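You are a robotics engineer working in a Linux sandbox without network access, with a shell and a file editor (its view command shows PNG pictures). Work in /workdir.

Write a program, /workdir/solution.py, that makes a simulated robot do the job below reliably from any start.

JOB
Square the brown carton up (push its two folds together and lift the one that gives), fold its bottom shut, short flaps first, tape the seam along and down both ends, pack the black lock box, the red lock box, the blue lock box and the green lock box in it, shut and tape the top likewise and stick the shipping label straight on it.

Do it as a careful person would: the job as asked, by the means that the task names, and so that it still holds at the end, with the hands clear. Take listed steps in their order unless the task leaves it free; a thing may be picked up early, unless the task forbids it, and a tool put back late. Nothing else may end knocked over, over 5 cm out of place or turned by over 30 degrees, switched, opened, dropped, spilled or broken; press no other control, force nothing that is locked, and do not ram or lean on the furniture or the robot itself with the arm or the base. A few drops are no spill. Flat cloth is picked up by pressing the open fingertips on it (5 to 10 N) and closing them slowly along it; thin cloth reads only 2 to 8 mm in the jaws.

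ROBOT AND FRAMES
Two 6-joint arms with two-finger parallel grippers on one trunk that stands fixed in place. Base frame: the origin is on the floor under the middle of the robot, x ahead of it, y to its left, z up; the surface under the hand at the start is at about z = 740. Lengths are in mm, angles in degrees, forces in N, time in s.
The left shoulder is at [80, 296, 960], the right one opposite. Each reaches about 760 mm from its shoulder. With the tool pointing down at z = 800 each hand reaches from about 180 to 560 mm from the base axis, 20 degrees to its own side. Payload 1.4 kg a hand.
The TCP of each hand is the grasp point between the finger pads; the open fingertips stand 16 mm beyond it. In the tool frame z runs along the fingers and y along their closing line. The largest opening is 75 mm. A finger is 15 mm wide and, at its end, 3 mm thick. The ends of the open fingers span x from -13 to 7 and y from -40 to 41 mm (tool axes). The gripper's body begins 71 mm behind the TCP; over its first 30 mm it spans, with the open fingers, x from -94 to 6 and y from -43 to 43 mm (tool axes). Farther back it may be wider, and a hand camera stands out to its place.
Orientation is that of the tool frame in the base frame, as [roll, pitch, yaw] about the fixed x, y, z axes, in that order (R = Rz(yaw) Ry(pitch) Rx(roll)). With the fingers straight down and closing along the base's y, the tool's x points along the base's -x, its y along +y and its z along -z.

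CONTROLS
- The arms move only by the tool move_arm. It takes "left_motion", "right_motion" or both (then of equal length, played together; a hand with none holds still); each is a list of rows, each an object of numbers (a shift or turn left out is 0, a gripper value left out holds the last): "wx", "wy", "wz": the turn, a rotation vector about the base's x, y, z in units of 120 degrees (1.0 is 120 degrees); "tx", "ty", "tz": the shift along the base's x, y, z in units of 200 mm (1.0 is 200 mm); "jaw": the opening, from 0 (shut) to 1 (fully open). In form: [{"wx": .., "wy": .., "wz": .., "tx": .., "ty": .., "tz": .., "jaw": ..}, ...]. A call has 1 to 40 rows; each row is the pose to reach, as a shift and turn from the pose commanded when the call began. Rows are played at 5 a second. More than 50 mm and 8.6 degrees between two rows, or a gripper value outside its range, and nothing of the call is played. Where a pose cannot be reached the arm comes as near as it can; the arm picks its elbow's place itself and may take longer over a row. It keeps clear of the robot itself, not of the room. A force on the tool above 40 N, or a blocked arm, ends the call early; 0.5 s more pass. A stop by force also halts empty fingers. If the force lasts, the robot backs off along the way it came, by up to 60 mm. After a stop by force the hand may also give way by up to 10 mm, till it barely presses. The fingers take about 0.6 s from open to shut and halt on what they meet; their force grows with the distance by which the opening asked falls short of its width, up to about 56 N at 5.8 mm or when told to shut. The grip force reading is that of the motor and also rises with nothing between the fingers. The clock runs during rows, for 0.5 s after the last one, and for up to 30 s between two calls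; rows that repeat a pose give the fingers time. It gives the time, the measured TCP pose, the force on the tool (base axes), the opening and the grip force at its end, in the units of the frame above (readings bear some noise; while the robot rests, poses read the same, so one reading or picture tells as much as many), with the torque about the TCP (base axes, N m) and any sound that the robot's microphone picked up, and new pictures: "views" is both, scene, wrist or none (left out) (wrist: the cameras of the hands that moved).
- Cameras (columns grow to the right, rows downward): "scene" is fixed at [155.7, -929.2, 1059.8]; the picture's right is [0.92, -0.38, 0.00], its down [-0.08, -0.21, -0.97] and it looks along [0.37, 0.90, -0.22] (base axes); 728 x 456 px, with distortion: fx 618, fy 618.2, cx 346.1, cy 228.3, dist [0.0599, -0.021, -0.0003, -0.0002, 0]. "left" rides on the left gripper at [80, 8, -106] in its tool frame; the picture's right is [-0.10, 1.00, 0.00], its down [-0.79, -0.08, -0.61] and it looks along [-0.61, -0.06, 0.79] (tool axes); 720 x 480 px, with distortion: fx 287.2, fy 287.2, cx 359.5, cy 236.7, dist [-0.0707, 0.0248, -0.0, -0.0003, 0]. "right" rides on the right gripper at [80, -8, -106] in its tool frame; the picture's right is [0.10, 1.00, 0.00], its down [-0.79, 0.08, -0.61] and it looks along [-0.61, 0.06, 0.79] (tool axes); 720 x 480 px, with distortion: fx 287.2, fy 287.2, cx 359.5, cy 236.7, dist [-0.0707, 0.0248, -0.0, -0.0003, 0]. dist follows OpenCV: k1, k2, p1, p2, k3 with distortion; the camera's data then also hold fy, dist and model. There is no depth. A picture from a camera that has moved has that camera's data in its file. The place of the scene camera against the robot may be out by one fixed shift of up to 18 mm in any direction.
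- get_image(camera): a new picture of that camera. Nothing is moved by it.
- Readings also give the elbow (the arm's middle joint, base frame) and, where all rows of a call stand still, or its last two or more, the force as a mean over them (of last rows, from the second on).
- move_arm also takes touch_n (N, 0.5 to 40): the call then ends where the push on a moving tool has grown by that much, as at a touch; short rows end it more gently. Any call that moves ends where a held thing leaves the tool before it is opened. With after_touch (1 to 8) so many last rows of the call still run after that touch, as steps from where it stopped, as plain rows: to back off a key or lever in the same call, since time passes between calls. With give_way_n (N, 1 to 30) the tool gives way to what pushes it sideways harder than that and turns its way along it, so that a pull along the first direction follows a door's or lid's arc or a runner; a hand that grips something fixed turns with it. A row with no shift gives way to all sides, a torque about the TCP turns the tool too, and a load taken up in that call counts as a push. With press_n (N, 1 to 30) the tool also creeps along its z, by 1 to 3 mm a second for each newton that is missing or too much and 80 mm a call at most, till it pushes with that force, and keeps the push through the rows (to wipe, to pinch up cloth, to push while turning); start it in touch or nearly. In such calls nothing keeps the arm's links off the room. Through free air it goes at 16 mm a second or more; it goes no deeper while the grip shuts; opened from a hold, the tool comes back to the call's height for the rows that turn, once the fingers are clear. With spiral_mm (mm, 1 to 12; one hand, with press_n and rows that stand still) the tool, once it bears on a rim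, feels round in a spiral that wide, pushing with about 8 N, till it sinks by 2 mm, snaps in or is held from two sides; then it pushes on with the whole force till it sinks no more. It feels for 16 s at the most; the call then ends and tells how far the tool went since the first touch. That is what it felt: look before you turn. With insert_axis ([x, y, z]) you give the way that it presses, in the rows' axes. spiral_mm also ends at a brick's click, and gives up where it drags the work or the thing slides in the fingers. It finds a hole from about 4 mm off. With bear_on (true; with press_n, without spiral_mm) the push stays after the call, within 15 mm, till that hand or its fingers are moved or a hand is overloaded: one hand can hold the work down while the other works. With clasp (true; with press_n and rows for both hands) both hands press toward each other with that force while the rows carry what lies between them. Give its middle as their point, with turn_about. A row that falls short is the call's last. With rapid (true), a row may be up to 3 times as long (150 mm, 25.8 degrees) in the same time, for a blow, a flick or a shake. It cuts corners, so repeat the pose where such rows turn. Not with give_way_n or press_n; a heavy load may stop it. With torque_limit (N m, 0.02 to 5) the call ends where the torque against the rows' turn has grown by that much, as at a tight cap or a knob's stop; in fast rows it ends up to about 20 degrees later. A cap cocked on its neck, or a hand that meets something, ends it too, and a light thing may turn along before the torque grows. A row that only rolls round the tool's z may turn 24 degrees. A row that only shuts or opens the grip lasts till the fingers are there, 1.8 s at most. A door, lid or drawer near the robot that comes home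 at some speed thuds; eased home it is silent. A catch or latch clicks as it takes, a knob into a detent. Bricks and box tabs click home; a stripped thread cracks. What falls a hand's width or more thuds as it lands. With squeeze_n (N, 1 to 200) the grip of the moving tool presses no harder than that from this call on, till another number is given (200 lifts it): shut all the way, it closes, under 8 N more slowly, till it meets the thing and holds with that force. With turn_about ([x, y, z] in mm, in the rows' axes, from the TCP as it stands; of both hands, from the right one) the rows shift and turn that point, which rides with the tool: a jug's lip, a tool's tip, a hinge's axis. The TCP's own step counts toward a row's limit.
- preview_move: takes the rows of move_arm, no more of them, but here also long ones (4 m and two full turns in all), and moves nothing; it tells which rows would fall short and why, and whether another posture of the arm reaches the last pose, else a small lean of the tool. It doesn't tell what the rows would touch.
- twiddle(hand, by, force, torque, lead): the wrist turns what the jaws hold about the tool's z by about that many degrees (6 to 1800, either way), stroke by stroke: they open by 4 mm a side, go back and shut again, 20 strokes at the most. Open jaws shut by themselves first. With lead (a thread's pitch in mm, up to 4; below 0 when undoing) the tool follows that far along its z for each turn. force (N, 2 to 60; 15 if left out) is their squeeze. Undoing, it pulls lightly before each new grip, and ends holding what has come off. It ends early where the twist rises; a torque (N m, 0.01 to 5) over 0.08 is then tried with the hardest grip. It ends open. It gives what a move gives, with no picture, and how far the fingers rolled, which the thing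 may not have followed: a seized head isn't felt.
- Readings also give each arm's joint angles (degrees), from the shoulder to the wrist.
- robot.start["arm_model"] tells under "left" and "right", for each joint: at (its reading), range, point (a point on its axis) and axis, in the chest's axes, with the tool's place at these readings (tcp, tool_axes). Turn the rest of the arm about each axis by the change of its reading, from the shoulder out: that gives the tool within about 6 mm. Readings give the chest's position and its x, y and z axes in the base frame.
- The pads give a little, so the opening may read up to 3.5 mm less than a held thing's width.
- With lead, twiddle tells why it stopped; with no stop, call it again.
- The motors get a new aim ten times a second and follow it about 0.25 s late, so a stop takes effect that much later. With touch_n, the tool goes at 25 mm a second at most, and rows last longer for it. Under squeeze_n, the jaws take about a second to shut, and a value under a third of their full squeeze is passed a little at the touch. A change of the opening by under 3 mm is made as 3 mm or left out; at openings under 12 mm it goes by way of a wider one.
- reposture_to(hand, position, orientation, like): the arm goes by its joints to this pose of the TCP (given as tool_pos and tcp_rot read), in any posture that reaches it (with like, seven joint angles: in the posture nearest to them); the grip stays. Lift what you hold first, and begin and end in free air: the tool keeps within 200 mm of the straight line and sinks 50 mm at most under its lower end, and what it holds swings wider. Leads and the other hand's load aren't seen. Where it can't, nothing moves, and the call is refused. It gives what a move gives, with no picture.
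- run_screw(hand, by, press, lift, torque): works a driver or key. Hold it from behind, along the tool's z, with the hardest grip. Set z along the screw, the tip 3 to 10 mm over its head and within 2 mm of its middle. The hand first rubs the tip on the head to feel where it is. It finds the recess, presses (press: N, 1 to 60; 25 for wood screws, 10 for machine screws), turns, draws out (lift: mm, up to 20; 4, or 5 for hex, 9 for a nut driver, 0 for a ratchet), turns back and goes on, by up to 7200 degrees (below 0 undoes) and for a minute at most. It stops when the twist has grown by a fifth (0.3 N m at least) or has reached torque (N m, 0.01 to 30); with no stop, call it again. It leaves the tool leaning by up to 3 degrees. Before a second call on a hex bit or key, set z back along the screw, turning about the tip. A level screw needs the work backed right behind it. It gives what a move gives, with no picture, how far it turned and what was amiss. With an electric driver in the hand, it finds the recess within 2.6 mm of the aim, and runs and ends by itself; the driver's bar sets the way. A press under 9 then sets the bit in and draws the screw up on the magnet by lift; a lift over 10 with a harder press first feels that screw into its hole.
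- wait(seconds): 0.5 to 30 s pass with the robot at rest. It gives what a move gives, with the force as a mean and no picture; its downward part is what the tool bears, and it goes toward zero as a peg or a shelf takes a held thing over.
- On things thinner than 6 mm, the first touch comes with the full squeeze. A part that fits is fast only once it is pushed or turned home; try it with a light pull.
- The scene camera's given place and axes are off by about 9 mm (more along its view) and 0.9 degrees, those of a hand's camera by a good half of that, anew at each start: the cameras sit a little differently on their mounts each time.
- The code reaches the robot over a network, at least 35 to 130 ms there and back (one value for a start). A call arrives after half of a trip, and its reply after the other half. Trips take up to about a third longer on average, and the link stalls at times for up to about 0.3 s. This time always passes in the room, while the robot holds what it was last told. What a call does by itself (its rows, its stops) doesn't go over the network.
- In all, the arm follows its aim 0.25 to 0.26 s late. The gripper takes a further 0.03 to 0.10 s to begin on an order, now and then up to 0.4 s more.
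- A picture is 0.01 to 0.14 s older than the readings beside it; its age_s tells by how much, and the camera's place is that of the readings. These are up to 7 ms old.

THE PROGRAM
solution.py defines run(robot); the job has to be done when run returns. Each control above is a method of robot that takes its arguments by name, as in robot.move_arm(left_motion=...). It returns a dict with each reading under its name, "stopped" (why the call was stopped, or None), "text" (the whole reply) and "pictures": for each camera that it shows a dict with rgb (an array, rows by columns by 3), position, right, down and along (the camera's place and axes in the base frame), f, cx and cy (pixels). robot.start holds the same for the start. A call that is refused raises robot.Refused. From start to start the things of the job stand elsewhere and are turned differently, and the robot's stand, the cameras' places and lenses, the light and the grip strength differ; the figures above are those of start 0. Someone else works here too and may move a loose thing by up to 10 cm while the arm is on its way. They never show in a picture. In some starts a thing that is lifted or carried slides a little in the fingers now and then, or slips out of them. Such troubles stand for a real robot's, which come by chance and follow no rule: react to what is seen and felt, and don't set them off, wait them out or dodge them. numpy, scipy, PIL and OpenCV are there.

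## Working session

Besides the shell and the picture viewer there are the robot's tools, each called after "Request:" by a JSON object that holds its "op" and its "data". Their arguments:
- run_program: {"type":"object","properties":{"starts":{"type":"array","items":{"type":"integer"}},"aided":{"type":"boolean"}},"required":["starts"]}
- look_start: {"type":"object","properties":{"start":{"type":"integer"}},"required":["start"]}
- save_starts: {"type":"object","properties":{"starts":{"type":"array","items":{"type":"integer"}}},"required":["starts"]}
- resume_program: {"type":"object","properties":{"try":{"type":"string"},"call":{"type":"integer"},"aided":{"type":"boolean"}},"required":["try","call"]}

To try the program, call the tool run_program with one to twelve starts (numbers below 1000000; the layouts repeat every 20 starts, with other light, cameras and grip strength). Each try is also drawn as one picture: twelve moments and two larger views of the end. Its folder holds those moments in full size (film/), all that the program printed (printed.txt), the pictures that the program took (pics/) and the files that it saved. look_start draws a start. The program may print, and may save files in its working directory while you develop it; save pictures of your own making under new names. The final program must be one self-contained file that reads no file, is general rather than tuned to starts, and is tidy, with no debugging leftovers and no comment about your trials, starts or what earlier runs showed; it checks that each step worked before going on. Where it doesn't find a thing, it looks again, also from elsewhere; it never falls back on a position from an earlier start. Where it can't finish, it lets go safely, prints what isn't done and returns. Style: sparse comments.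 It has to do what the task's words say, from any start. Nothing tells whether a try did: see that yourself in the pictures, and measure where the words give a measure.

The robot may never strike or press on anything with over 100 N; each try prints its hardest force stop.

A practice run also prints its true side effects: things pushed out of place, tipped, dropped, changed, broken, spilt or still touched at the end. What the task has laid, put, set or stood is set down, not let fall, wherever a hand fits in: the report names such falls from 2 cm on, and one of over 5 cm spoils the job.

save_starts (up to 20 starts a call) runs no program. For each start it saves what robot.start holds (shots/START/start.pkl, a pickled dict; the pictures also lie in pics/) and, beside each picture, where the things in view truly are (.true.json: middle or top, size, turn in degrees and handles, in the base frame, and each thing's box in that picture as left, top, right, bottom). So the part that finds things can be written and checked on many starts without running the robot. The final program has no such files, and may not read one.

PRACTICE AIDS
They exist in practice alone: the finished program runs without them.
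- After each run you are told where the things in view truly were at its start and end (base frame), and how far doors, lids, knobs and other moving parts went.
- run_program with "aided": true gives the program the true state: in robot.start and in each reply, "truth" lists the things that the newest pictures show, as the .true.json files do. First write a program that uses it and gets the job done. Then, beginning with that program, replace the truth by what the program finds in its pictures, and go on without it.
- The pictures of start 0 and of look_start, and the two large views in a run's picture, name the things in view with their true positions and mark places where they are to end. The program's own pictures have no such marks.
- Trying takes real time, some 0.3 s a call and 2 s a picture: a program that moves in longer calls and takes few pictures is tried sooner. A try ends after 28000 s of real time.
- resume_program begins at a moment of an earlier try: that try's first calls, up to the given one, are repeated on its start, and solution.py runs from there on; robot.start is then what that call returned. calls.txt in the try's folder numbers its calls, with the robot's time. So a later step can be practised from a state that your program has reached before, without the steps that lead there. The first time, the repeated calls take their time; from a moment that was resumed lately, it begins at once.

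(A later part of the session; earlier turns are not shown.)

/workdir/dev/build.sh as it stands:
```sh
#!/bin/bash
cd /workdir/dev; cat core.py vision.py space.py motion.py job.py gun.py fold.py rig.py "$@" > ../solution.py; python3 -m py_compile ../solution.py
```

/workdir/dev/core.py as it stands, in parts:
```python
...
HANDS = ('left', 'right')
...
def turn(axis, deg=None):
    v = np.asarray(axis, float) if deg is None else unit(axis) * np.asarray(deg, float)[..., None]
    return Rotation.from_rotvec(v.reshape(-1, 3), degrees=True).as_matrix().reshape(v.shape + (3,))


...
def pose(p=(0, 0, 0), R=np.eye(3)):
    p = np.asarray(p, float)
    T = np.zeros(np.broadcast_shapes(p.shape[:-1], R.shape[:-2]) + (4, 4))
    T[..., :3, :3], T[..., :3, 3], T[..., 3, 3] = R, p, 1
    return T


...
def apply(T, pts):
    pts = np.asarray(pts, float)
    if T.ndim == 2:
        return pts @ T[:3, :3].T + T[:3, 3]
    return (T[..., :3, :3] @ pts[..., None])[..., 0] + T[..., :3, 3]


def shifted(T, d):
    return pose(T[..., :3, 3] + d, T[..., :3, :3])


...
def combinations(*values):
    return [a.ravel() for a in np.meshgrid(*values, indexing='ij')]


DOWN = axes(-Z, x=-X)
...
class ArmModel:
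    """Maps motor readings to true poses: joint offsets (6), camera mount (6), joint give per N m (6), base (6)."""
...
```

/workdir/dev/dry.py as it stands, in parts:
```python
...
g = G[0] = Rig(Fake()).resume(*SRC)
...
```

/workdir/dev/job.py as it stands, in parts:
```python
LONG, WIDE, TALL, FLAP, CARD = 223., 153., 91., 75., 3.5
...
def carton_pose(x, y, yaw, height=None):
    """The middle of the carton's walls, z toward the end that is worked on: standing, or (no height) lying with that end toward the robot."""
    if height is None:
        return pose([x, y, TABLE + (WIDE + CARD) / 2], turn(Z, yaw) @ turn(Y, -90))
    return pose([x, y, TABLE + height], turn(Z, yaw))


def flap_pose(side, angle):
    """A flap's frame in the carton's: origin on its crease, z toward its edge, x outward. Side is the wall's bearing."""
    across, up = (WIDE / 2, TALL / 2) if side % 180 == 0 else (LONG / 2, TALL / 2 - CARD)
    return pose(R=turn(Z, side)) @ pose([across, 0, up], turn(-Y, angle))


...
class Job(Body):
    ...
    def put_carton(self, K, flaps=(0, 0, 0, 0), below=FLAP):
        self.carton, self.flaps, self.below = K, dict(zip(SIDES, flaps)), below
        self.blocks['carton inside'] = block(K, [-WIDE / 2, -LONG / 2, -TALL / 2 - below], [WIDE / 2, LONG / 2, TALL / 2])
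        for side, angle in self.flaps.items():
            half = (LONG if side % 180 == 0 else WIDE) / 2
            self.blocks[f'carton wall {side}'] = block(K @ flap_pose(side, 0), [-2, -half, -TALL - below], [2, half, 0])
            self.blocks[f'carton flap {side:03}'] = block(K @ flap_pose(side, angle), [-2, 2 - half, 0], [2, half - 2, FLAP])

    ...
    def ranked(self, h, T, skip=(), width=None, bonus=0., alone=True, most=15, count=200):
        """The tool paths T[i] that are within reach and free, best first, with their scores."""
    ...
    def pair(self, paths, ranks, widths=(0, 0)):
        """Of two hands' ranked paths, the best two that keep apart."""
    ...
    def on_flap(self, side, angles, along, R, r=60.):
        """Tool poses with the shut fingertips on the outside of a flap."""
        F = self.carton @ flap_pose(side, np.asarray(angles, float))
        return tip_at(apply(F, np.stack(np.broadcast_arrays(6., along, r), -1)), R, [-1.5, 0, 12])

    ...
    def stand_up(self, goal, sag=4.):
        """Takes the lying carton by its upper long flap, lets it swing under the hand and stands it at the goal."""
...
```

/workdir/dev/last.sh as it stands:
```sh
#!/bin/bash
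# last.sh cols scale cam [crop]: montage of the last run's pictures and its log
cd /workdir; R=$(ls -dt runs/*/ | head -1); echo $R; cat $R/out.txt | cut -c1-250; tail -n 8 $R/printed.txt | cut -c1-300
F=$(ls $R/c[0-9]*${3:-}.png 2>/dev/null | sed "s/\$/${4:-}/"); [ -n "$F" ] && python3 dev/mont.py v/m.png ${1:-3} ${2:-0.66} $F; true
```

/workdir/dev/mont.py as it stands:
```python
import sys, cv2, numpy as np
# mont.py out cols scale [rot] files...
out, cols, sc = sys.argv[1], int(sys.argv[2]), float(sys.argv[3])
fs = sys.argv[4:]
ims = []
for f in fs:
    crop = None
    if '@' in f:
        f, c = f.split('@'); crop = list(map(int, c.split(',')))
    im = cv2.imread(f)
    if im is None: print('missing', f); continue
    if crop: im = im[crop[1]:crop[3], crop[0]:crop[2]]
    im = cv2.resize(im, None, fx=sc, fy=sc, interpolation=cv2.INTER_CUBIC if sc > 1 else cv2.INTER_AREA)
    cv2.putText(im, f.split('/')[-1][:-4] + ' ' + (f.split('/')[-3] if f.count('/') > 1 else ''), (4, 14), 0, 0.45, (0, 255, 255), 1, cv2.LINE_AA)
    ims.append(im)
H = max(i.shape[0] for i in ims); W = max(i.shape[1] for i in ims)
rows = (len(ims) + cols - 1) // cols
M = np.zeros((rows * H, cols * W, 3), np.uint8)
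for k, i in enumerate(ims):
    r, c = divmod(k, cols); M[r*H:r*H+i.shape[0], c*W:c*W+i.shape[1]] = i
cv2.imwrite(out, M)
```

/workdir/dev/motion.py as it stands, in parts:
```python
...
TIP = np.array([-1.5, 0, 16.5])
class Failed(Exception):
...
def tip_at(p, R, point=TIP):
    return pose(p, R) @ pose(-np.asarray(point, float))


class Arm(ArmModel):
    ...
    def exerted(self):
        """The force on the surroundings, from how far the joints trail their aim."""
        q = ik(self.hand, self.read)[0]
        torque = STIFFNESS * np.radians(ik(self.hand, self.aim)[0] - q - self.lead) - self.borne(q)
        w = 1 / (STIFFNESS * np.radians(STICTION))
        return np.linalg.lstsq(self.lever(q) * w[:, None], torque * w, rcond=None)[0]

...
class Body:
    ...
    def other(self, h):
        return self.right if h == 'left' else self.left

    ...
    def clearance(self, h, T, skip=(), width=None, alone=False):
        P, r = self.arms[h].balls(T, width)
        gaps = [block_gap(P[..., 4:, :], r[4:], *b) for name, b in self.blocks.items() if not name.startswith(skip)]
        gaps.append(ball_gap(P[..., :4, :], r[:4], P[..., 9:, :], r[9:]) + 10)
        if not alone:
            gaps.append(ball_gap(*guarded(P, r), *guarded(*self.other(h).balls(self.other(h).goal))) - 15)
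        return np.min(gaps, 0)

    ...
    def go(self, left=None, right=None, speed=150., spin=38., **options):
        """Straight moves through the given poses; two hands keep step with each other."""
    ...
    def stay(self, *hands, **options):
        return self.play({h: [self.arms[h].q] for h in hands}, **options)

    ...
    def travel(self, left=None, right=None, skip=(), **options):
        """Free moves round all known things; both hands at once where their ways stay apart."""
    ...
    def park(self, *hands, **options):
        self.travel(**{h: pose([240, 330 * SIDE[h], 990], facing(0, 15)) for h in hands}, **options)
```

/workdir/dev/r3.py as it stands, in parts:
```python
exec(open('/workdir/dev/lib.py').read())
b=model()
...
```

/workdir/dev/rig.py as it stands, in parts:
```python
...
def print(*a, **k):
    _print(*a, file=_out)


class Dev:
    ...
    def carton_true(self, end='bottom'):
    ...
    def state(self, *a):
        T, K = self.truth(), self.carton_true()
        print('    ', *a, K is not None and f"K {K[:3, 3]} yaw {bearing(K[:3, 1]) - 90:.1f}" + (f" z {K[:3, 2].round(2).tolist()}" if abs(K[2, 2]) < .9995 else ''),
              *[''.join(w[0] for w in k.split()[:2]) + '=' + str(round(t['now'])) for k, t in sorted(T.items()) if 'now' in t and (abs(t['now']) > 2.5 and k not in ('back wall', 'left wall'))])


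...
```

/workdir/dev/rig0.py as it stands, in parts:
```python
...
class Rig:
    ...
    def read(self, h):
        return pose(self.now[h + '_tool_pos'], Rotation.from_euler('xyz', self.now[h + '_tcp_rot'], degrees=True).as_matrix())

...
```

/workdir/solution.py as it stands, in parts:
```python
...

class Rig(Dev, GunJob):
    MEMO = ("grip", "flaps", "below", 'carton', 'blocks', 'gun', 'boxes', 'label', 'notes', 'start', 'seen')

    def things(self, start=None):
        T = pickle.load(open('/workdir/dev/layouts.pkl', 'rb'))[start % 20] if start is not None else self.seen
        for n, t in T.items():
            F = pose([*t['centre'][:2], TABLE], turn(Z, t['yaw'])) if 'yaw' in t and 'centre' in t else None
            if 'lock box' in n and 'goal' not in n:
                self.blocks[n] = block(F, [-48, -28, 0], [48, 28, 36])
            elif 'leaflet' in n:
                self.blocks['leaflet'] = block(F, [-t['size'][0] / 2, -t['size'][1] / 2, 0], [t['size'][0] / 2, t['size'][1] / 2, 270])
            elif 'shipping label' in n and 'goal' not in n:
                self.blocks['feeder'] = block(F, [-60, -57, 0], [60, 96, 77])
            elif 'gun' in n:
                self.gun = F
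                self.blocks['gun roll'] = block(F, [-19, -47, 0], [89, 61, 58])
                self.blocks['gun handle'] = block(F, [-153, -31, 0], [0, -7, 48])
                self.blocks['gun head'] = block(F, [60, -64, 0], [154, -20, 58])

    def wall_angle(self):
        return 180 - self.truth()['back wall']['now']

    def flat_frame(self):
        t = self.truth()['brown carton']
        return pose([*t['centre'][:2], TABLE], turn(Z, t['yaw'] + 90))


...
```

View /workdir/v/m.png

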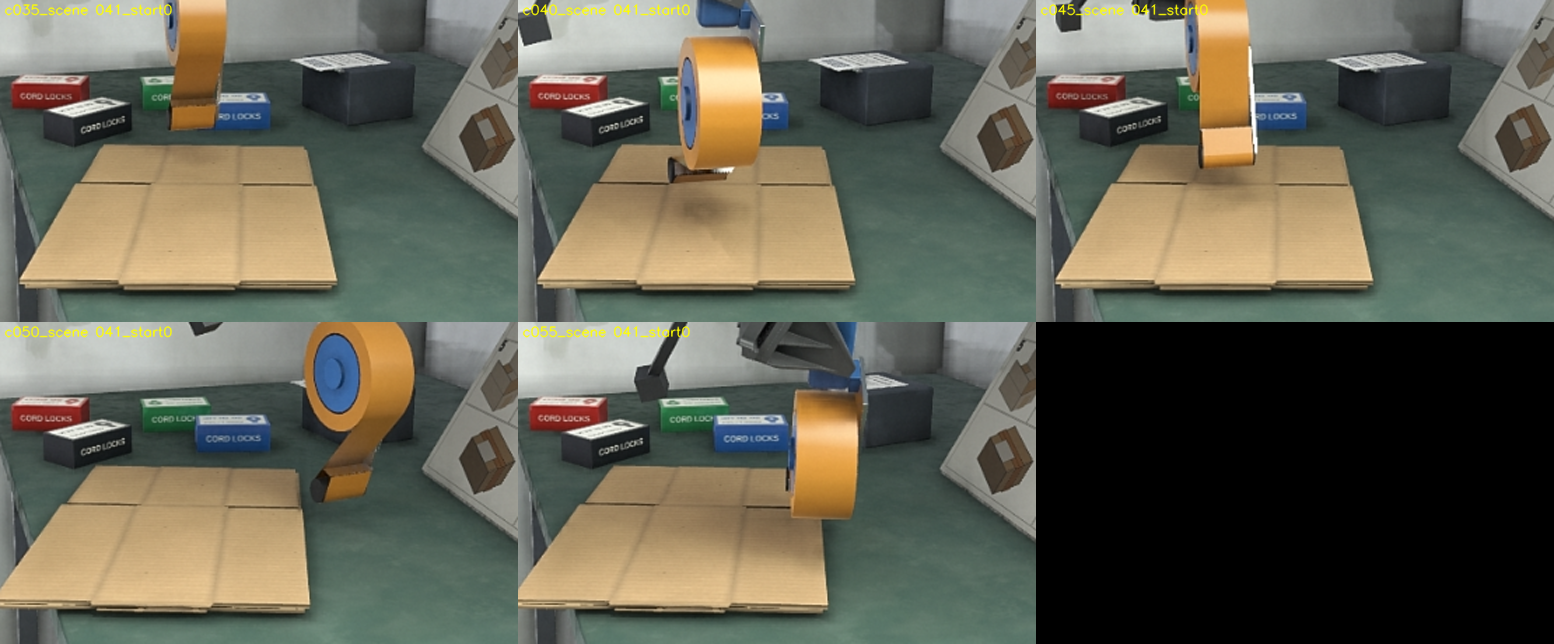

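```bash
cd /workdir; grep -v '^#' runs/035_start0/out.txt | head -14 | cut -c1-170; grep -v '^#' runs/036_start0/out.txt | head -8| cut -c1-170
cat > dev/fold.py <<'E'


SHORT_STEPS = np.array([-22, -22, 0, 20, 35, 50, 70, 90, 105, 118])
LONG_STEPS = np.array([-22, -22, 0, 15, 30, 42, 52, 65, 78, 90])
FOOT = np.array([-52, 0, -16.5])


class FoldJob(GunJob):
    def flap_ways(self, side, angles, alongs):
        """Ways of pushing a flap through these angles with the shut fingertips, and how good each is."""
        inward, sideways, roll, along, change = combinations(np.arange(-40, 41, 10), np.arange(-45, 46, 15), np.arange(0, 360, 30), alongs, [0, .5])
        lean = 1 - change[:, None] * np.clip(angles / angles[-1], 0, 1)
        R = turn(Y, inward[:, None] * lean) @ turn(X, sideways[:, None] * lean) @ (DOWN @ turn(Z, roll))[:, None]
        ways = self.on_flap(side, angles, along[:, None], self.carton[:3, :3] @ turn(Z, side) @ R)
        ways[:, 0, 2, 3] += 40
        self.info = np.c_[inward, sideways, roll, along, change]
        return ways, -np.abs(inward - 10) / 10 - np.abs(sideways) / 15 - np.abs(along) / 20

    def foot_ways(self, side):
        """Ways of pressing both short flaps down with the long edge of the fingers, leaving room for one long flap."""
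        lean, way_round, skew, x = combinations(np.arange(-40, 41, 10), [90, -90], [-20, -10, 0, 10, 20], [-10, -20, -30])
        R = turn(Y, lean) @ turn(Z, way_round + skew) @ DOWN @ turn(Y, 34)
        feet = self.carton @ pose(R=turn(Z, side)) @ tip_at(x[:, None] * X + (TALL / 2 - 8) * Z, R, FOOT)
        self.info = np.c_[lean, way_round, skew, x]
        return feet, -np.abs(lean) / 10 - np.abs(skew) / 10

    def plan_long(self):
        options, K, below = [], self.carton, self.below
        shorts = ('carton inside', 'carton flap 090', 'carton flap 270')
        for side in (0, 180):
            ways, bonus = self.flap_ways(side, LONG_STEPS, [-60, -30, 0, 30, 60]); wi = self.info
            feet, ease = self.foot_ways(side); fi = self.info
            feet = shifted(feet[:, None], np.array([95, 45, 0, 0, 0, 0, 0, 30, 70, 95])[:, None] * Z)
            for holder, pusher in (HANDS, HANDS[::-1]):
                self.put_carton(K, [-5, 90, -5, 90], below)
                ranks = {pusher: self.ranked(pusher, ways, shorts + (f'carton flap {side:03}',), 0, bonus, count=80)}
                self.put_carton(K, np.roll([48, 90, -15, 90], side // 90), below)
                ranks[holder] = self.ranked(holder, feet, shorts, 0, ease, most=8, count=40)
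                paths = {holder: feet, pusher: ways[:, [0, 1, 2, 3, 4, 5, 6, 6, 6, 9]]}
                score, i, j = self.pair(paths, ranks)
                if i is not None:
                    pick = dict(zip(HANDS, (i, j)))
                    options.append((score, side, holder, feet[pick[holder]], ways[pick[pusher]], fi[pick[holder]], wi[pick[pusher]]))
        return sorted(options, key=lambda o: -o[0])

    def plan_short(self):
        options = []
        for order in ((90, 270), (270, 90)):
            paths, ranks = {}, {}
            for h, side in zip(HANDS, order):
                paths[h], bonus = self.flap_ways(side, SHORT_STEPS, [0])
                ranks[h] = self.ranked(h, paths[h], ('carton inside', 'carton flap 090', 'carton flap 270'), 0, bonus, count=60)
            score, i, j = self.pair(paths, ranks)
            if i is not None:
                options.append((score, dict(zip(HANDS, order)), {'left': paths['left'][i], 'right': paths['right'][j]}))
        return sorted(options, key=lambda o: -o[0])
E
sed -i 's/class Rig(Dev, GunJob)/class Rig(Dev, FoldJob)/' dev/rig.py; sed -i 's/gun.py rig.py/gun.py fold.py rig.py/' dev/build.sh
cat >> dev/lib.py <<'E'
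for _f in ('job','gun','fold'): exec(open(f'/workdir/dev/{_f}.py').read())
def job():
    b=FoldJob(NoRobot)
    for a in b.arms.values(): a.par[:]=0; a.par[12:18]=ArmModel.MEAN[12:18]
    return b
E
cat > dev/r4.py <<'E'
exec(open('/workdir/dev/lib.py').read())
import time
b=job()
below=float(sys.argv[1])
for x,y,yaw in ((420,-70,30),(400,-70,30),(440,-140,30),(400,-130,20),(400,-130,35),(400,-40,20),(380,-130,-35),(400,-80,0),(400,-80,-20)):
    t=time.time()
    K=carton_pose(x,y,yaw,TALL/2+below); b.put_carton(K,below=below)
    s=b.plan_short(); o=b.plan_long()
    print(x,y,yaw,'short',[round(k[0]) for k in s],'long',*[(round(k[0]),k[1],k[2][0],k[5].tolist(),k[6].tolist()) for k in o],round(time.time()-t),flush=True)
E
(timeout 500 python3 dev/r4.py 75 > /tmp/a.txt 2>&1 & timeout 500 python3 dev/r4.py 3.5 > /tmp/b.txt 2>&1; wait); cat /tmp/a.txt; echo; cat /tmp/b.txt
```

```text
resumed 34 110.1
(90, 270) 20.16439447078112 59 63 [(40, -20, 180, 0, 0.0), (30, 10, 180, 0, 0.0)]
(270, 90) -999 7 23 []
     38 20 3.9 [array([-2.9,  1.8, -1.9]), array([-3.8, -4.6, -1.8])] K [ 377.8 -127.5  861.3] yaw -37.2 lb=24 rb=26 rw=86
     39 35 4.3 [array([-2.8,  1.8, -2.2]), array([-0. , -3.8, -3.3])] K [ 378.2 -127.8  861.3] yaw -37.1 lb=38 rb=37 rw=86
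     40 50 5.2 [array([-0.7,  1.9, -3.3]), array([ 0.8, -3. , -4.4])] K [ 378.8 -128.   861.3] yaw -37.0 lb=50 rb=51 rw=86
     41 70 5.2 [array([ 1.6, -0.1, -4.3]), array([-0.6, -1.8, -6.1])] K [ 379.8 -128.5  861.3] yaw -37.1 bb=-3 lb=70 rb=74 rw=87
     42 90 2.7 [array([-7.8,  4.5, -1.8]), array([-7.4, -2.3, -9.4])] K [ 380.  -128.1  861.3] yaw -37.0 bb=-3 lb=102 rb=106 rw=88
        free K [ 380.2 -128.   861.3] yaw -37.2 bb=-3 lb=51 rb=54 rw=88
     44 70 2.8 [array([-4.2,  3.4, -4.1]), array([-6.2, -3.4, -3.3])] K [ 378.  -127.2  861.3] yaw -36.9 bb=-3 lb=77 rb=80 rw=87
     45 90 2.8 [array([-4.2,  3.8, -3.6]), array([-5. , -3. , -6.5])] K [ 378.  -127.1  861.3] yaw -37.0 bb=-3 lb=98 rb=102 rw=87
     held [-0.1 -0.4 -2.8] [ 0.   0.1 -2.2] K [ 378.  -127.1  861.3] yaw -37.0 bb=-3 lb=100 rb=103 rw=87
        free K [ 378.  -127.1  861.3] yaw -37.0 bb=-3 lb=58 rb=60 rw=87
     49 90 2.5 [array([-10.7,   7.7,  -2.2]), array([ -7.8,  -2.3, -10.3])] K [ 378.  -127.   861.3] yaw -37.0 bb=-3 lb=105 rb=107 rw=87
resumed 61 187.5
(0, 180) -999 47 80 []
(180, 0) 37.582697000426485 80 76 [(30, 0, 120, 0, 0.0), (0, 30, 330, 0, 0.0)]
     67 15 6.1 [array([ 4.7, -1.2, -3.8]), array([ 6. , -3.4, -3.7])] K [ 372.  -123.   861.2] yaw -39.8 bb=12 fb=12 lb=77 rb=78 rw=90
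     68 28 9.6 [array([14.9, -1. , -7. ]), array([18.6, -3.4, -8. ])] K [ 373.  -123.9  861.2] yaw -39.9 bb=12 fb=13 lb=77 rb=78 rw=90
     69 40 10.1 [array([ 10.3,  -4.2, -40.1]), array([ 28. ,  -3.2, -15.3])] K [ 373.8 -124.6  861.2] yaw -39.9 bb=13 fb=12 lb=77 rb=78 rw=90
     70 55 15.2 [array([ 11.7,  -4.6, -46.6]), array([ 37.1,  -1.2, -27.9])] K [ 374.  -124.6  861.2] yaw -40.0 bb=14 fb=13 lb=78 rb=78 rw=90
     71 70 18.0 [array([  9.5,  -4.7, -51.5]), array([ 39.6,   4.1, -47.8])] K [ 375.  -125.5  861.2] yaw -40.1 bb=14 bt=3 fb=14 lb=78 rb=78 rw=90
420 -70 30 short [31] long (34, 0, 'r', [-10, -90, 10, -30], [10.0, -45.0, 0.0, 30.0, 0.0]) 3
400 -70 30 short [31] long (34, 0, 'r', [-10, -90, 10, -30], [10.0, -45.0, 30.0, 30.0, 0.0]) 3
440 -140 30 short [31] long (31, 0, 'r', [-10, -90, 0, -20], [10.0, -45.0, 30.0, 30.0, 0.0]) 3
400 -130 20 short [32] long (40, 0, 'r', [0, -90, 0, -30], [10.0, -45.0, 60.0, 60.0, 0.0]) (14, 180, 'r', [-10, 90, -20, -30], [20.0, 30.0, 150.0, -30.0, 0.0]) 3
400 -130 35 short [31] long (35, 0, 'r', [-10, -90, 0, -20], [10.0, -30.0, 30.0, 60.0, 0.0]) 3
400 -40 20 short [40] long (39, 0, 'r', [0, -90, 0, -30], [10.0, -45.0, 30.0, 30.0, 0.0]) (22, 180, 'r', [-10, 90, -10, -30], [10.0, 45.0, 300.0, 0.0, 0.0]) 3
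380 -130 -35 short [35] long (30, 0, 'l', [-10, 90, 0, -20], [10.0, 45.0, 330.0, 0.0, 0.0]) 3
400 -80 0 short [32] long 3
400 -80 -20 short [32] long (29, 0, 'l', [-10, 90, -10, -30], [10.0, 45.0, 330.0, 0.0, 0.0]) 3

420 -70 30 short [36] long (31, 0, 'r', [-10, -90, 20, -30], [10.0, -30.0, 30.0, 30.0, 0.0]) 4
400 -70 30 short [37] long (28, 0, 'r', [-10, -90, 20, -30], [10.0, -30.0, 0.0, 30.0, 0.0]) 4
440 -140 30 short [33] long (37, 0, 'r', [0, -90, 0, -30], [20.0, -45.0, 60.0, 30.0, 0.0]) 4
400 -130 20 short [36] long (33, 0, 'r', [-20, -90, 0, -10], [10.0, -45.0, 0.0, 30.0, 0.0]) (22, 180, 'r', [-10, 90, -10, -30], [10.0, 45.0, 330.0, 0.0, 0.0]) 4
400 -130 35 short [30] long (30, 0, 'r', [0, -90, 0, -30], [10.0, -30.0, 60.0, 30.0, 0.0]) 3
400 -40 20 short [35] long (38, 0, 'r', [0, -90, 0, -30], [10.0, -30.0, 30.0, 30.0, 0.0]) (23, 180, 'r', [-10, 90, 0, -20], [10.0, 45.0, 330.0, 0.0, 0.0]) 5
380 -130 -35 short [38] long (29, 0, 'l', [0, 90, 0, -30], [20.0, 30.0, 330.0, 0.0, 0.0]) 4
400 -80 0 short [36] long 4
400 -80 -20 short [33] long (35, 0, 'l', [-10, 90, -10, -30], [10.0, 30.0, 330.0, -30.0, 0.0]) 4
```

```bash
cd /workdir; cat >> dev/fold.py <<'E'

    def bear(self, side, angle, force, drag=0.):
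        """A force across a flap, with a share along it that presses the carton on the table."""
        return -force * (self.carton @ flap_pose(side, angle))[:3, :3] @ [1, 0, drag]

    def fold_short(self):
        self.park(*HANDS)
        options = self.plan_short()
        if not options:
            raise Failed('no room to fold the short flaps')
        score, sides, ways = options[0]
        at = lambda k: {h: ways[h][k] for h in HANDS}
        self.travel(**{h: shifted(T, 30 * Z) for h, T in at(0).items()}, jaw={h: 0 for h in HANDS})
        self.go(**at(slice(0, 2)), speed=80)
        self.go(**at(2), speed=40)
        for k in range(3, len(SHORT_STEPS)):
            force = np.interp(SHORT_STEPS[k], [50, 90], [4.5, 2.5])
            self.go(**at(k), speed=45, push={h: self.bear(sides[h], SHORT_STEPS[k], force) for h in HANDS}, hold=1 + 15 * (k == len(SHORT_STEPS) - 1))
            self.state(self.count, SHORT_STEPS[k], self.left.exerted(), self.right.exerted())
        self.go(**at(slice(-2, 4, -1)), speed=70, push={h: 0 * Z for h in HANDS})
        self.go(**{h: shifted(T, 70 * Z) for h, T in at(5).items()})
        self.state(self.count, 'free')
        self.put_carton(self.carton, (0, 70, 0, 70), self.below)

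    def fold_long(self):
        K, below = self.carton, self.below
        self.park(*HANDS)
        options = self.plan_long()
        if not options:
            raise Failed('no room to fold the long flaps')
        score, side, holder, foot, way = options[0][:5]
        print(score, side, holder, *options[0][5:])
        pusher = self.other(holder).hand
        self.put_carton(K, (0, 70, 0, 70), below)
        self.travel(**{holder: foot[0], pusher: way[0]}, jaw={h: 0 for h in HANDS})
        self.arms[holder].point = FOOT
        self.go(**{holder: foot[1], pusher: way[1]}, speed=80)
        self.go(**{holder: foot[2], pusher: way[2]}, speed=40, push={holder: -5 * Z}, hold=2, views='scene')
        self.state(self.count, 'foot', self.arms[holder].exerted())
        for k in range(3, len(LONG_STEPS)):
            if k == 7:
                self.go(**{holder: foot[-1]}, speed=80, push={holder: 0 * Z})
                self.state(self.count, 'foot off')
            self.go(**{pusher: way[k]}, speed=40, push={pusher: self.bear(side, LONG_STEPS[k], 5, np.interp(LONG_STEPS[k], [50, 90], [.6, 0]))}, hold=1, views='scene' if k == 6 else None)
            self.state(self.count, LONG_STEPS[k], self.arms[pusher].exerted(), self.arms[holder].exerted(), self.arms[pusher].tip - apply(way[k], TIP))
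        self.arms[holder].point = TIP
        self.stay(pusher, push={pusher: -12 * Z}, hold=2)
        side = 180 - side
        self.put_carton(K, np.roll([0, 90, 90, 90], side // 90), below)
        ways, bonus = self.flap_ways(side, LONG_STEPS, [-60, -30, 0, 30, 60])
        found = self.ranked(holder, ways, ('carton inside', f'carton flap {side:03}'), 0, bonus, False)
        if not found:
            raise Failed('no room to fold the last flap')
        way = ways[found[0][1]]
        print(found[0], self.info[found[0][1]])
        self.travel(**{holder: way[0]})
        self.go(**{holder: way[1:3]}, speed=60)
        for k in range(3, len(LONG_STEPS)):
            self.go(**{holder: way[k]}, speed=40, push={holder: self.bear(side, LONG_STEPS[k], 5, np.interp(LONG_STEPS[k], [50, 90], [.4, 0]))}, hold=1)
            self.state(self.count, LONG_STEPS[k], self.arms[holder].exerted(), self.arms[holder].tip - apply(way[k], TIP))
        self.stay(holder, push={holder: -10 * Z}, hold=25, views='scene')
        self.state(self.count, 'shut')
        self.go(**{h: shifted(a.goal, 70 * Z) for h, a in self.arms.items()}, speed=50, push={h: 0 * Z for h in HANDS}, hold=3)
        self.state(self.count, 'free')
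        self.put_carton(K, (45, 80, 45, 80), below)
E
cat > dev/e22.py <<'E'


SRC = ('028_start0', None)


def main(g):
    g.quiet = True
    del g.blocks['carton']
    g.put_carton(g.carton_true())
    g.park(*HANDS)
    goal = carton_pose(405, -125, 28, TALL / 2 + FLAP)
    g.stand_up(goal)
    def sync(flaps):
        K = g.carton_true()
        if K[2, 2] > .9:
            K = K @ pose(R=turn(Z, 180 * (K[0, 0] < 0)))
        g.put_carton(K if K[2, 2] > .9 else goal, flaps)
    sync((0, 0, 0, 0))
    print('stands', g.count)
    g.fold_short()
    sync((0, 70, 0, 70))
    g.fold_long()
    g.park(*HANDS, views='scene'); g.state(g.count)
E
dev/build.sh e22.py; python3 dev/dry.py 24
```

```text
resumed 24 81.9
stand {'left': (88, 12.570790516848206), 'right': (204, -1999.0)} left -25 -45 90 -20 [46.8]
stands 33
31.47410565062812 0 right [-10 -90   0 -20] [ 10.  -30.    0.   60.    0.5]
(10.899438936360891, 6324) [ 30.   0. 240.   0.   0.]
     70 free K [418.7 -88.6 818.7] yaw -18.8 z [-0.95, 0.32, 0.0] rw=91
     71 K [418.7 -88.6 818.7] yaw -18.8 z [-0.95, 0.32, 0.0] rw=91
```

Request:
{"op": "resume_program", "data": {"try": "028_start0", "call": 24, "aided": true}}

```text
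start 0: the program ran to its end; ended at 186 s after 47 calls; force stops 0; side effects: ct carton front bottom is still touched; picture: runs/042_start0/film.png
truly, at the start (base frame, mm): brown carton middle [415.0, -91.0, 742.0], turned -110.0 degrees; black lock box middle [336.0, 121.0, 758.0], turned -149.0 degrees; brown carton inside top [378.0, -78.0, 818.0], turned -110.0 degrees; red lock box middle [314.0, 288.0, 758.0], turned 158.0 degrees; blue lock box middle [522.0, 112.0, 758.0], turned 165.0 degrees; green lock box middle [478.0, 234.0, 758.0], turned -9.0 degrees; shipping label middle [679.0, 115.0, 815.0], turned -83.0 degrees; brown carton front bottom flap middle [336.0, -63.0, 742.0], turned to 0.0 degrees (shut 90.0, open 0.0); brown carton left bottom flap middle [352.0, -31.0, 748.0], turned to 0.0 degrees (shut 90.0, open 0.0); brown carton back bottom flap middle [286.0, -204.0, 751.0], turned to 0.0 degrees (shut 90.0, open 0.0); brown carton left wall middle [427.0, -58.0, 748.0], turned to 2.0 degrees (shut 90.0, open 0.0); brown carton back wall middle [365.0, -232.0, 751.0], turned to 178.0 degrees (shut 90.0, open 0.0); brown carton right bottom flap middle [278.0, -239.0, 744.0], turned to -0.0 degrees (shut 90.0, open 0.0); brown carton right wall middle [353.0, -266.0, 744.0], turned to 2.0 degrees (shut 90.0, open 0.0); brown carton left top flap middle [502.0, -85.0, 748.0], turned to 0.0 degrees (shut 90.0, open 0.0); brown carton front top flap middle [494.0, -120.0, 742.0], turned to 0.0 degrees (shut 90.0, open 0.0)
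truly, at the end (base frame, mm): brown carton middle [216.0, -295.0, 861.0], turned -67.0 degrees; black lock box middle [336.0, 121.0, 758.0], turned -149.0 degrees; blue lock box middle [522.0, 112.0, 758.0], turned 165.0 degrees; green lock box middle [478.0, 234.0, 758.0], turned -9.0 degrees; shipping label middle [679.0, 115.0, 815.0], turned -83.0 degrees; brown carton front bottom flap middle [215.0, -295.0, 945.0], turned to -1.5 degrees (shut 90.0, open 0.0); brown carton right bottom flap middle [319.0, -337.0, 916.0], turned to 70.3 degrees (shut 90.0, open 0.0); brown carton left bottom flap middle [256.0, -198.0, 918.0], turned to 67.5 degrees (shut 90.0, open 0.0); brown carton back bottom flap middle [358.0, -240.0, 946.0], turned to 1.0 degrees (shut 90.0, open 0.0); brown carton right wall middle [332.0, -370.0, 862.0], turned to 87.6 degrees (shut 90.0, open 0.0); brown carton back wall middle [359.0, -240.0, 862.0], turned to 92.4 degrees (shut 90.0, open 0.0); brown carton left wall middle [244.0, -165.0, 861.0], turned to 87.6 degrees (shut 90.0, open 0.0); brown carton front top flap middle [217.0, -295.0, 777.0], turned to 1.5 degrees (shut 90.0, open 0.0); brown carton right top flap middle [332.0, -371.0, 782.0], turned to -0.0 degrees (shut 90.0, open 0.0); brown carton back top flap middle [360.0, -240.0, 778.0], turned to -0.3 degrees (shut 90.0, open 0.0); brown carton left top flap middle [244.0, -165.0, 781.0], turned to 0.0 degrees (shut 90.0, open 0.0)
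truly, parts that move: brown carton front bottom flap turns from 90 (shut) to 0 (open) degrees: 0 at the start, -1.8 to 0.1 on the way, -1.5 at the end; brown carton left bottom flap turns from 90 (shut) to 0 (open) degrees: 0 at the start, 0 to 119.4 on the way, 67.5 at the end; brown carton back bottom flap turns from 90 (shut) to 0 (open) degrees: 0 at the start, -13.7 to 4.1 on the way, 1 at the end; brown carton left wall turns from 90 (shut) to 0 (open) degrees: 2 at the start, 2 to 91 on the way, 87.6 at the end; brown carton back wall turns from 90 (shut) to 0 (open) degrees: 178 at the start, 89 to 178 on the way, 92.4 at the end; brown carton right bottom flap turns from 90 (shut) to 0 (open) degrees: -0 at the start, -0 to 121.1 on the way, 70.3 at the end; brown carton right wall turns from 90 (shut) to 0 (open) degrees: 2 at the start, 2 to 91 on the way, 87.6 at the end; brown carton left top flap turns from 90 (shut) to 0 (open) degrees: 0 at the start, 0 to 0 on the way, 0 at the end
```

```bash
cd /workdir; dev/last.sh 2 1.4 _scene "@60,0,560,330" | head -60
```

```text
runs/042_start0/
resumed 24 81.9
stand {'left': (88, 12.574593479043187), 'right': (204, -1999.0)} left -25 -45 90 -20 [46.7]
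     K [419.1 -90.8 819.7] yaw -18.4 z [-0.95, 0.32, 0.02] bb=-14 rw=90
     K [ 401.5 -122.1  873.9] yaw 27.1 rw=89
     K [ 404.8 -125.8  862.9] yaw 26.9 rw=89
     K [ 404.5 -125.   861.7] yaw 26.3 rw=89
     K [ 404.5 -125.   861.3] yaw 26.3 rw=89
stands 33
     38 20 [ 2.1 -3.9 -1.9] [-1.9  3.3 -0.9] K [ 401.8 -121.4  861.3] yaw 25.8 lb=23 rb=25 rw=88
     39 35 [ 1.5 -3.1 -2.6] [-2.   2.4 -0.8] K [ 402.  -121.   861.3] yaw 25.9 lb=35 rb=40 rw=88
     40 50 [ 0.9 -2.2 -3.1] [-1.8  2.3 -2.2] K [ 402.  -121.   861.3] yaw 25.9 lb=50 rb=54 rw=88
     41 70 [ 0.8 -1.5 -3.7] [-1.4  1.5 -2.6] K [ 402.  -121.   861.3] yaw 25.9 lb=71 rb=71 rw=88
     42 90 [ 1.  -1.4 -3.6] [-0.5  1.5 -3.5] K [ 402.1 -121.   861.3] yaw 26.0 lb=94 rb=89 rw=88
     43 105 [ 0.1 -0.1 -3.5] [-0.2  0.7 -3.4] K [ 403.  -120.3  861.3] yaw 25.8 lb=105 rb=107 rw=88
     44 118 [-0.3  0.3 -3.1] [-0.  -1.  -2.4] K [ 403.  -120.7  861.3] yaw 25.8 lb=119 rb=121 rw=88
     46 free K [ 403.  -120.8  861.3] yaw 25.8 lb=68 rb=69 rw=88
32.71110665381066 0 right [-10 -90   0 -20] [ 10.  -30.    0.   60.    0.5]
     50 foot [-0.1 -0.7 -4.3] K [ 401.  -122.2  861.3] yaw 25.8 lb=102 rb=96 rw=87
     51 15 [-1.7 -1.5 -0.5] [ 0.3 -0.5 -4.1] [-17.4   7.1 -18.9] K [ 382.6 -123.5  861.3] yaw 36.0 bb=4 lb=103 rb=98 rw=87
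     52 30 [-1.6 -1.4  0. ] [ 0.4 -0.4 -4.2] [-11.   13.5 -25.2] K [ 378.5 -124.   861.3] yaw 38.3 bb=4 lb=103 rb=98 rw=87
     53 42 [-1.8 -2.2 -0.6] [ 0.4 -0.5 -4.1] [ -4.   20.9 -28.6] K [ 378.5 -124.   861.3] yaw 38.3 bb=3 lb=103 rb=98 rw=87
     54 52 [-1.8 -2.8 -1.8] [ 0.4 -0.4 -4.2] [  2.3  24.4 -26.4] K [ 378.5 -124.   861.3] yaw 38.3 bb=3 lb=103 rb=98 rw=87
     55 foot off K [ 371.  -129.5  861.3] yaw 40.9 lb=68 rb=72 rw=88
     56 65 [ 0.1 -0.6 -0.5] [-0.2 -0.7  1.2] [ -8.5  15.3 -21. ] K [ 364.  -135.8  861.3] yaw 43.6 lb=68 rb=72 rw=88
     57 78 [ 0.2 -0.7 -0.8] [-0.2 -0.7  1.2] [ -7.5  15.8 -19.2] K [ 361.  -138.2  861.3] yaw 44.0 lb=68 rb=72 rw=88
     58 90 [ 0.3 -0.5 -0.3] [-0.3 -0.8  1.2] [ -7.2  15.2 -19.8] K [ 359.5 -140.   861.3] yaw 44.4 lb=68 rb=71 rw=88
(10.899438936360836, 6324) [ 30.   0. 240.   0.   0.]
     62 15 [ 0.1 -0.2  0.5] [17.1  5.1  4.2] K [ 359.5 -140.2  861.3] yaw 44.4 lb=68 rb=71 rw=88
     63 30 [-0.4 -0.3  0.9] [10.6  0.6 -4.1] K [ 359.5 -140.2  861.3] yaw 44.4 lb=68 rb=71 rw=88
     64 42 [-0.2 -0.3  0.8] [ 2.2 -2.5 -9.9] K [ 359.5 -140.2  861.3] yaw 44.4 lb=68 rb=71 rw=88
     65 52 [-0.1 -0.2  0.5] [ -3.3  -5.2 -14. ] K [ 359.5 -140.2  861.3] yaw 44.4 lb=68 rb=71 rw=88
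     66 65 [ 0.1  0.3 -1. ] [ -4.8  -6.6 -13.1] K [ 359.5 -140.2  861.3] yaw 44.4 lb=68 rb=71 rw=88
     67 78 [ 0.1  0.1 -0.2] [-11.1  -8.6 -17.9] K [ 359.5 -140.2  861.3] yaw 44.4 lb=68 rb=71 rw=88
     68 90 [ 0.5  0.2 -0.6] [-16.1  -9.9 -17.9] K [ 359.5 -140.2  861.3] yaw 44.4 lb=68 rb=71 rw=88
     69 shut K [ 359.8 -146.2  861.3] yaw 44.2 lb=68 rb=76 rw=88
     70 free K [ 359.7 -146.5  861.3] yaw 44.2 lb=68 rb=76 rw=88
     71 K [ 287.8 -267.6  861.5] yaw 22.4 lb=68 rb=70 rw=88
```

View /workdir/v/m.png

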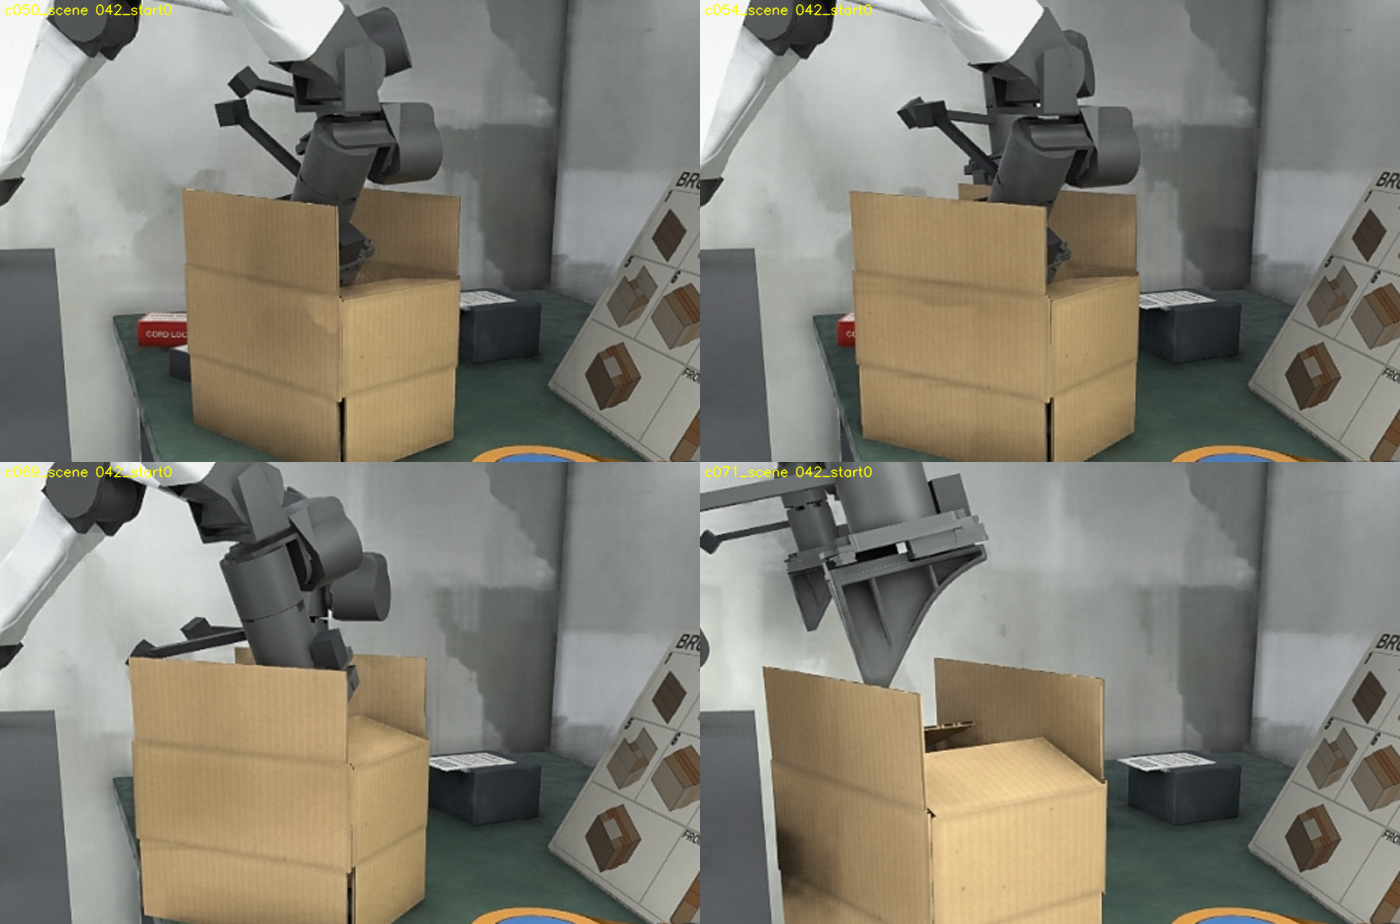

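```bash
cd /workdir; python3 - <<'E'
s=open('dev/fold.py').read()
a=s.index("    def plan_long(self):"); b=s.index("    def plan_short(self):")
s=s[:a]+'''    def pinch_ways(self, side, angles):
        """Ways of taking a flap by a corner, turning it through these angles and letting it go."""
        end, y, swing, roll = combinations([1, -1], [70, 80, 90], np.arange(30, 81, 10), [90, -90])
        grips = pose(np.c_[0 * y, end * y, 0 * y + 54], turn(X, -end * swing) @ DOWN @ turn(Z, roll))
        ways = self.carton @ flap_pose(side, np.r_[0, angles, angles[-1]]) @ grips[:, None]
        ways[:, [0, -1]] = ways[:, [0, -1]] @ pose(-65 * Z)
        self.info = np.c_[end, y, swing, roll]
        return ways, -np.abs(y - 80) / 10

    def plan_long(self):
        options, K, below = [], self.carton, self.below
        shorts = ('carton inside', 'carton flap 090', 'carton flap 270')
        for side in (0, 180):
            ways, bonus = self.pinch_ways(side, np.array([0, 15, 30, 45, 60, 72])); wi = self.info
            feet, ease = self.foot_ways(side); fi = self.info
            feet = shifted(feet[:, None], np.array([95, 45, 0, 0, 0, 0, 30, 95])[:, None] * Z)
            for holder, turner in (HANDS, HANDS[::-1]):
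                self.put_carton(K, [-5, 98, -5, 98], below)
                ranks = {turner: self.ranked(turner, ways, ('carton inside', f'carton flap {side:03}'), 4, bonus, most=6, count=80)}
                self.put_carton(K, np.roll([45, 90, -10, 90], side // 90), below)
                ranks[holder] = self.ranked(holder, feet, shorts, 0, ease, most=8, count=40)
                score, i, j = self.pair({holder: feet, turner: ways[:, [0, 1, 1, 2, 3, 4, 4, 4]]}, ranks)
                if i is not None:
                    pick = dict(zip(HANDS, (i, j)))
                    options.append((score, side, holder, feet[pick[holder]], ways[pick[turner]], fi[pick[holder]], wi[pick[turner]]))
        self.put_carton(K, (0, 70, 0, 70), below)
        return sorted(options, key=lambda o: -o[0])

'''+s[b:]
a=s.index("    def fold_long(self):")
s=s[:a]+'''    def fold_long(self):
        K, below = self.carton, self.below
        self.park(*HANDS)
        options = self.plan_long()
        if not options:
            raise Failed('no room to fold the long flaps')
        score, side, holder, foot, pinch = options[0][:5]
        print(score, side, holder, *options[0][5:])
        turner = self.other(holder).hand
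        self.travel(**{holder: foot[0], turner: pinch[0]}, jaw={holder: 0, turner: 30})
        self.arms[holder].point = FOOT
        self.go(**{holder: foot[1], turner: pinch[1]}, speed=60)
        self.go(**{holder: foot[2], turner: pinch[1]}, speed=40, push={holder: -5 * Z}, jaw={turner: 0}, squeeze_n=30, hold=2)
        self.state(self.count, 'foot', self.arms[holder].exerted())
        for k in (2, 3, 4):
            self.go(**{turner: pinch[k]}, spin=20, push={turner: -4 * Z}, hold=1, views='scene' if k == 4 else None)
            self.state(self.count, k, self.arms[turner].exerted(), self.arms[holder].exerted(), self.arms[turner].tip - apply(pinch[k], TIP))
        self.go(**{holder: foot[-1]}, speed=80, push={holder: 0 * Z})
        self.arms[holder].point = TIP
        self.go(**{turner: pinch[5:7]}, spin=20)
        self.state(self.count, 'foot off')
        last = 180 - side
        self.put_carton(K, np.roll([0, 90, 70, 90], last // 90), below)
        ways, bonus = self.flap_ways(last, LONG_STEPS, [-60, -30, 0, 30])
        found = self.ranked(holder, ways, ('carton inside', f'carton flap {last:03}'), 0, bonus, False)
        if not found:
            raise Failed('no room to fold the last flap')
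        way = ways[found[0][1]]
        print(found[0], self.info[found[0][1]])
        self.travel(**{holder: way[0]})
        self.go(**{holder: way[1:3]}, speed=60)
        for k in range(3, len(LONG_STEPS)):
            push = self.bear(last, LONG_STEPS[k], 5.5, np.interp(LONG_STEPS[k], [50, 90], [.2, 0]))
            self.go(**{holder: way[k], turner: pinch[-2]}, speed=40, push={holder: push, turner: push * [-1, -1, 0] - 4 * Z}, hold=1)
            self.state(self.count, LONG_STEPS[k], self.arms[holder].exerted(), self.arms[holder].tip - apply(way[k], TIP))
        self.stay(holder, turner, push={holder: -12 * Z, turner: 0 * Z}, hold=5, views='scene')
        self.state(self.count, 'shut')
        self.stay(turner, jaw={turner: 16}, hold=2)
        self.go(**{turner: pinch[-1]}, speed=60, hold=2, views='scene')
        self.state(self.count, 'let go')
        self.put_carton(K, np.roll([90, 90, 42, 90], last // 90), below)
'''
open('dev/fold.py','w').write(s)
E
cat > dev/e23.py <<'E'


SRC = ('042_start0', None)


def main(g):
    g.quiet = True
    g.put_carton(g.carton_true(), (0, 70, 0, 70))
    g.fold_long()
E
dev/build.sh e23.py; python3 dev/dry.py 46 | grep -v '^    '; sed -i 's/s=b.plan_short(); /s=[]; /' dev/r4.py;  timeout 500 python3 dev/r4.py 75; timeout 500 python3 dev/r4.py 3.5
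```

```text
resumed 46 135.7
FAILED no room to fold the long flaps
resumed 46 135.7
FAILED no room to fold the long flaps
420 -70 30 short [] long 0
400 -70 30 short [] long 0
440 -140 30 short [] long (28, 0, 'r', [-20, -90, 0, -10], [1, 80, 80, 90]) 0
400 -130 20 short [] long (35, 180, 'r', [0, 90, 0, -30], [-1, 90, 80, -90]) 0
400 -130 35 short [] long 0
400 -40 20 short [] long (38, 180, 'r', [0, 90, 0, -30], [-1, 90, 80, -90]) 0
380 -130 -35 short [] long 0
400 -80 0 short [] long 0
400 -80 -20 short [] long (26, 0, 'l', [-20, 90, 0, -10], [-1, 90, 60, 90]) 0
420 -70 30 short [] long 0
400 -70 30 short [] long 0
440 -140 30 short [] long 0
400 -130 20 short [] long 0
400 -130 35 short [] long 0
400 -40 20 short [] long 0
380 -130 -35 short [] long 0
400 -80 0 short [] long 0
400 -80 -20 short [] long 0
```

```bash
cd /workdir; cat > dev/r5.py <<'E'
exec(open('/workdir/dev/lib.py').read())
b=job()
for below in (75,3.5):
  K=carton_pose(403,-121,26,TALL/2+below); b.put_carton(K,[-5,98,-5,98],below)
  for side in (0,180):
    ways,bonus=b.pinch_ways(side,np.array([0,15,30,45,60,72])); 
    for h in HANDS:
        room=b.arms[h].room(ways); gap=b.clearance(h,ways,('carton inside',f'carton flap {side:03}'),4,True)
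        for i in np.argsort(-np.minimum(room,gap+5)[:,:5].min(1))[:4]:
            if room[i,:5].min()>0: print(below,side,h,b.info[i],room[i].round(),gap[i].round())
E
python3 dev/r5.py
```

```text
75 0 left [ 1 90 70 90] [44. 52. 46. 40. 34. 25. 12.  5.] [71. 43. 43. 41. 24.  3. -9. 21.]
75 0 left [ 1 70 80 90] [37. 46. 42. 35. 27. 16.  7. -2.] [57. 45. 45. 41. 25.  7. -5. 15.]
75 0 left [ 1 80 80 90] [35. 45. 41. 35. 26. 15.  5. -4.] [60. 45. 45. 41. 29. 10.  0. 13.]
75 0 left [ 1 90 80 90] [34. 44. 39. 34. 25. 14.  4. -5.] [63. 45. 45. 41. 30. 16.  6. 10.]
75 180 left [ -1  90  70 -90] [29. 38. 39. 40. 41. 36. 23. 24.] [43. 43. 43. 41. 24.  3. -9. 31.]
75 180 left [ -1  80  70 -90] [31. 40. 41. 42. 43. 36. 24. 24.] [ 44.  43.  43.  42.  18.   2. -11.  24.]
75 180 left [ -1  70  80 -90] [22. 34. 35. 35. 29. 21. 13.  7.] [43. 45. 45. 41. 25.  7. -5. 17.]
75 180 left [ -1  70  70 -90] [33. 42. 44. 45. 45. 37. 25. 25.] [ 45.  43.  43.  42.  15.  -8. -11.  18.]
3.5 0 left [ 1 80 70 90] [ 38.  48.  42.  34.  22.   8.  -4. -17.] [ 68.  43.  43.  42.  18.   2. -11. -29.]
3.5 0 left [ 1 90 70 90] [ 36.  46.  40.  33.  21.   6.  -6. -19.] [ 71.  43.  43.  41.  24.   3.  -9. -34.]
3.5 0 left [ 1 70 70 90] [ 39.  50.  44.  35.  23.  10.  -2. -14.] [ 66.  43.  43.  42.  15.  -8. -11. -24.]
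3.5 0 left [ 1 90 60 90] [47. 54. 47. 41. 36. 19.  3. -6.] [ 78.  41.  41.  39.  15.  -7. -13. -35.]
3.5 180 left [ -1  80  70 -90] [21. 34. 35. 38. 31. 21. 11.  8.] [ 49.  43.  43.  42.  18.   2. -11.  24.]
3.5 180 left [ -1  70  70 -90] [24. 36. 38. 38. 32. 22. 12.  9.] [ 52.  43.  43.  42.  15.  -8. -11.  18.]
3.5 180 left [ -1  90  60 -90] [31. 40. 42. 44. 42. 32. 27. 18.] [ 43.  41.  41.  39.  15.  -7. -13.  29.]
3.5 180 left [ -1  70  50 -90] [48. 55. 57. 52. 39. 27. 20. 13.] [ 50.  40.  39.  39.  15. -10. -13.  -6.]
```

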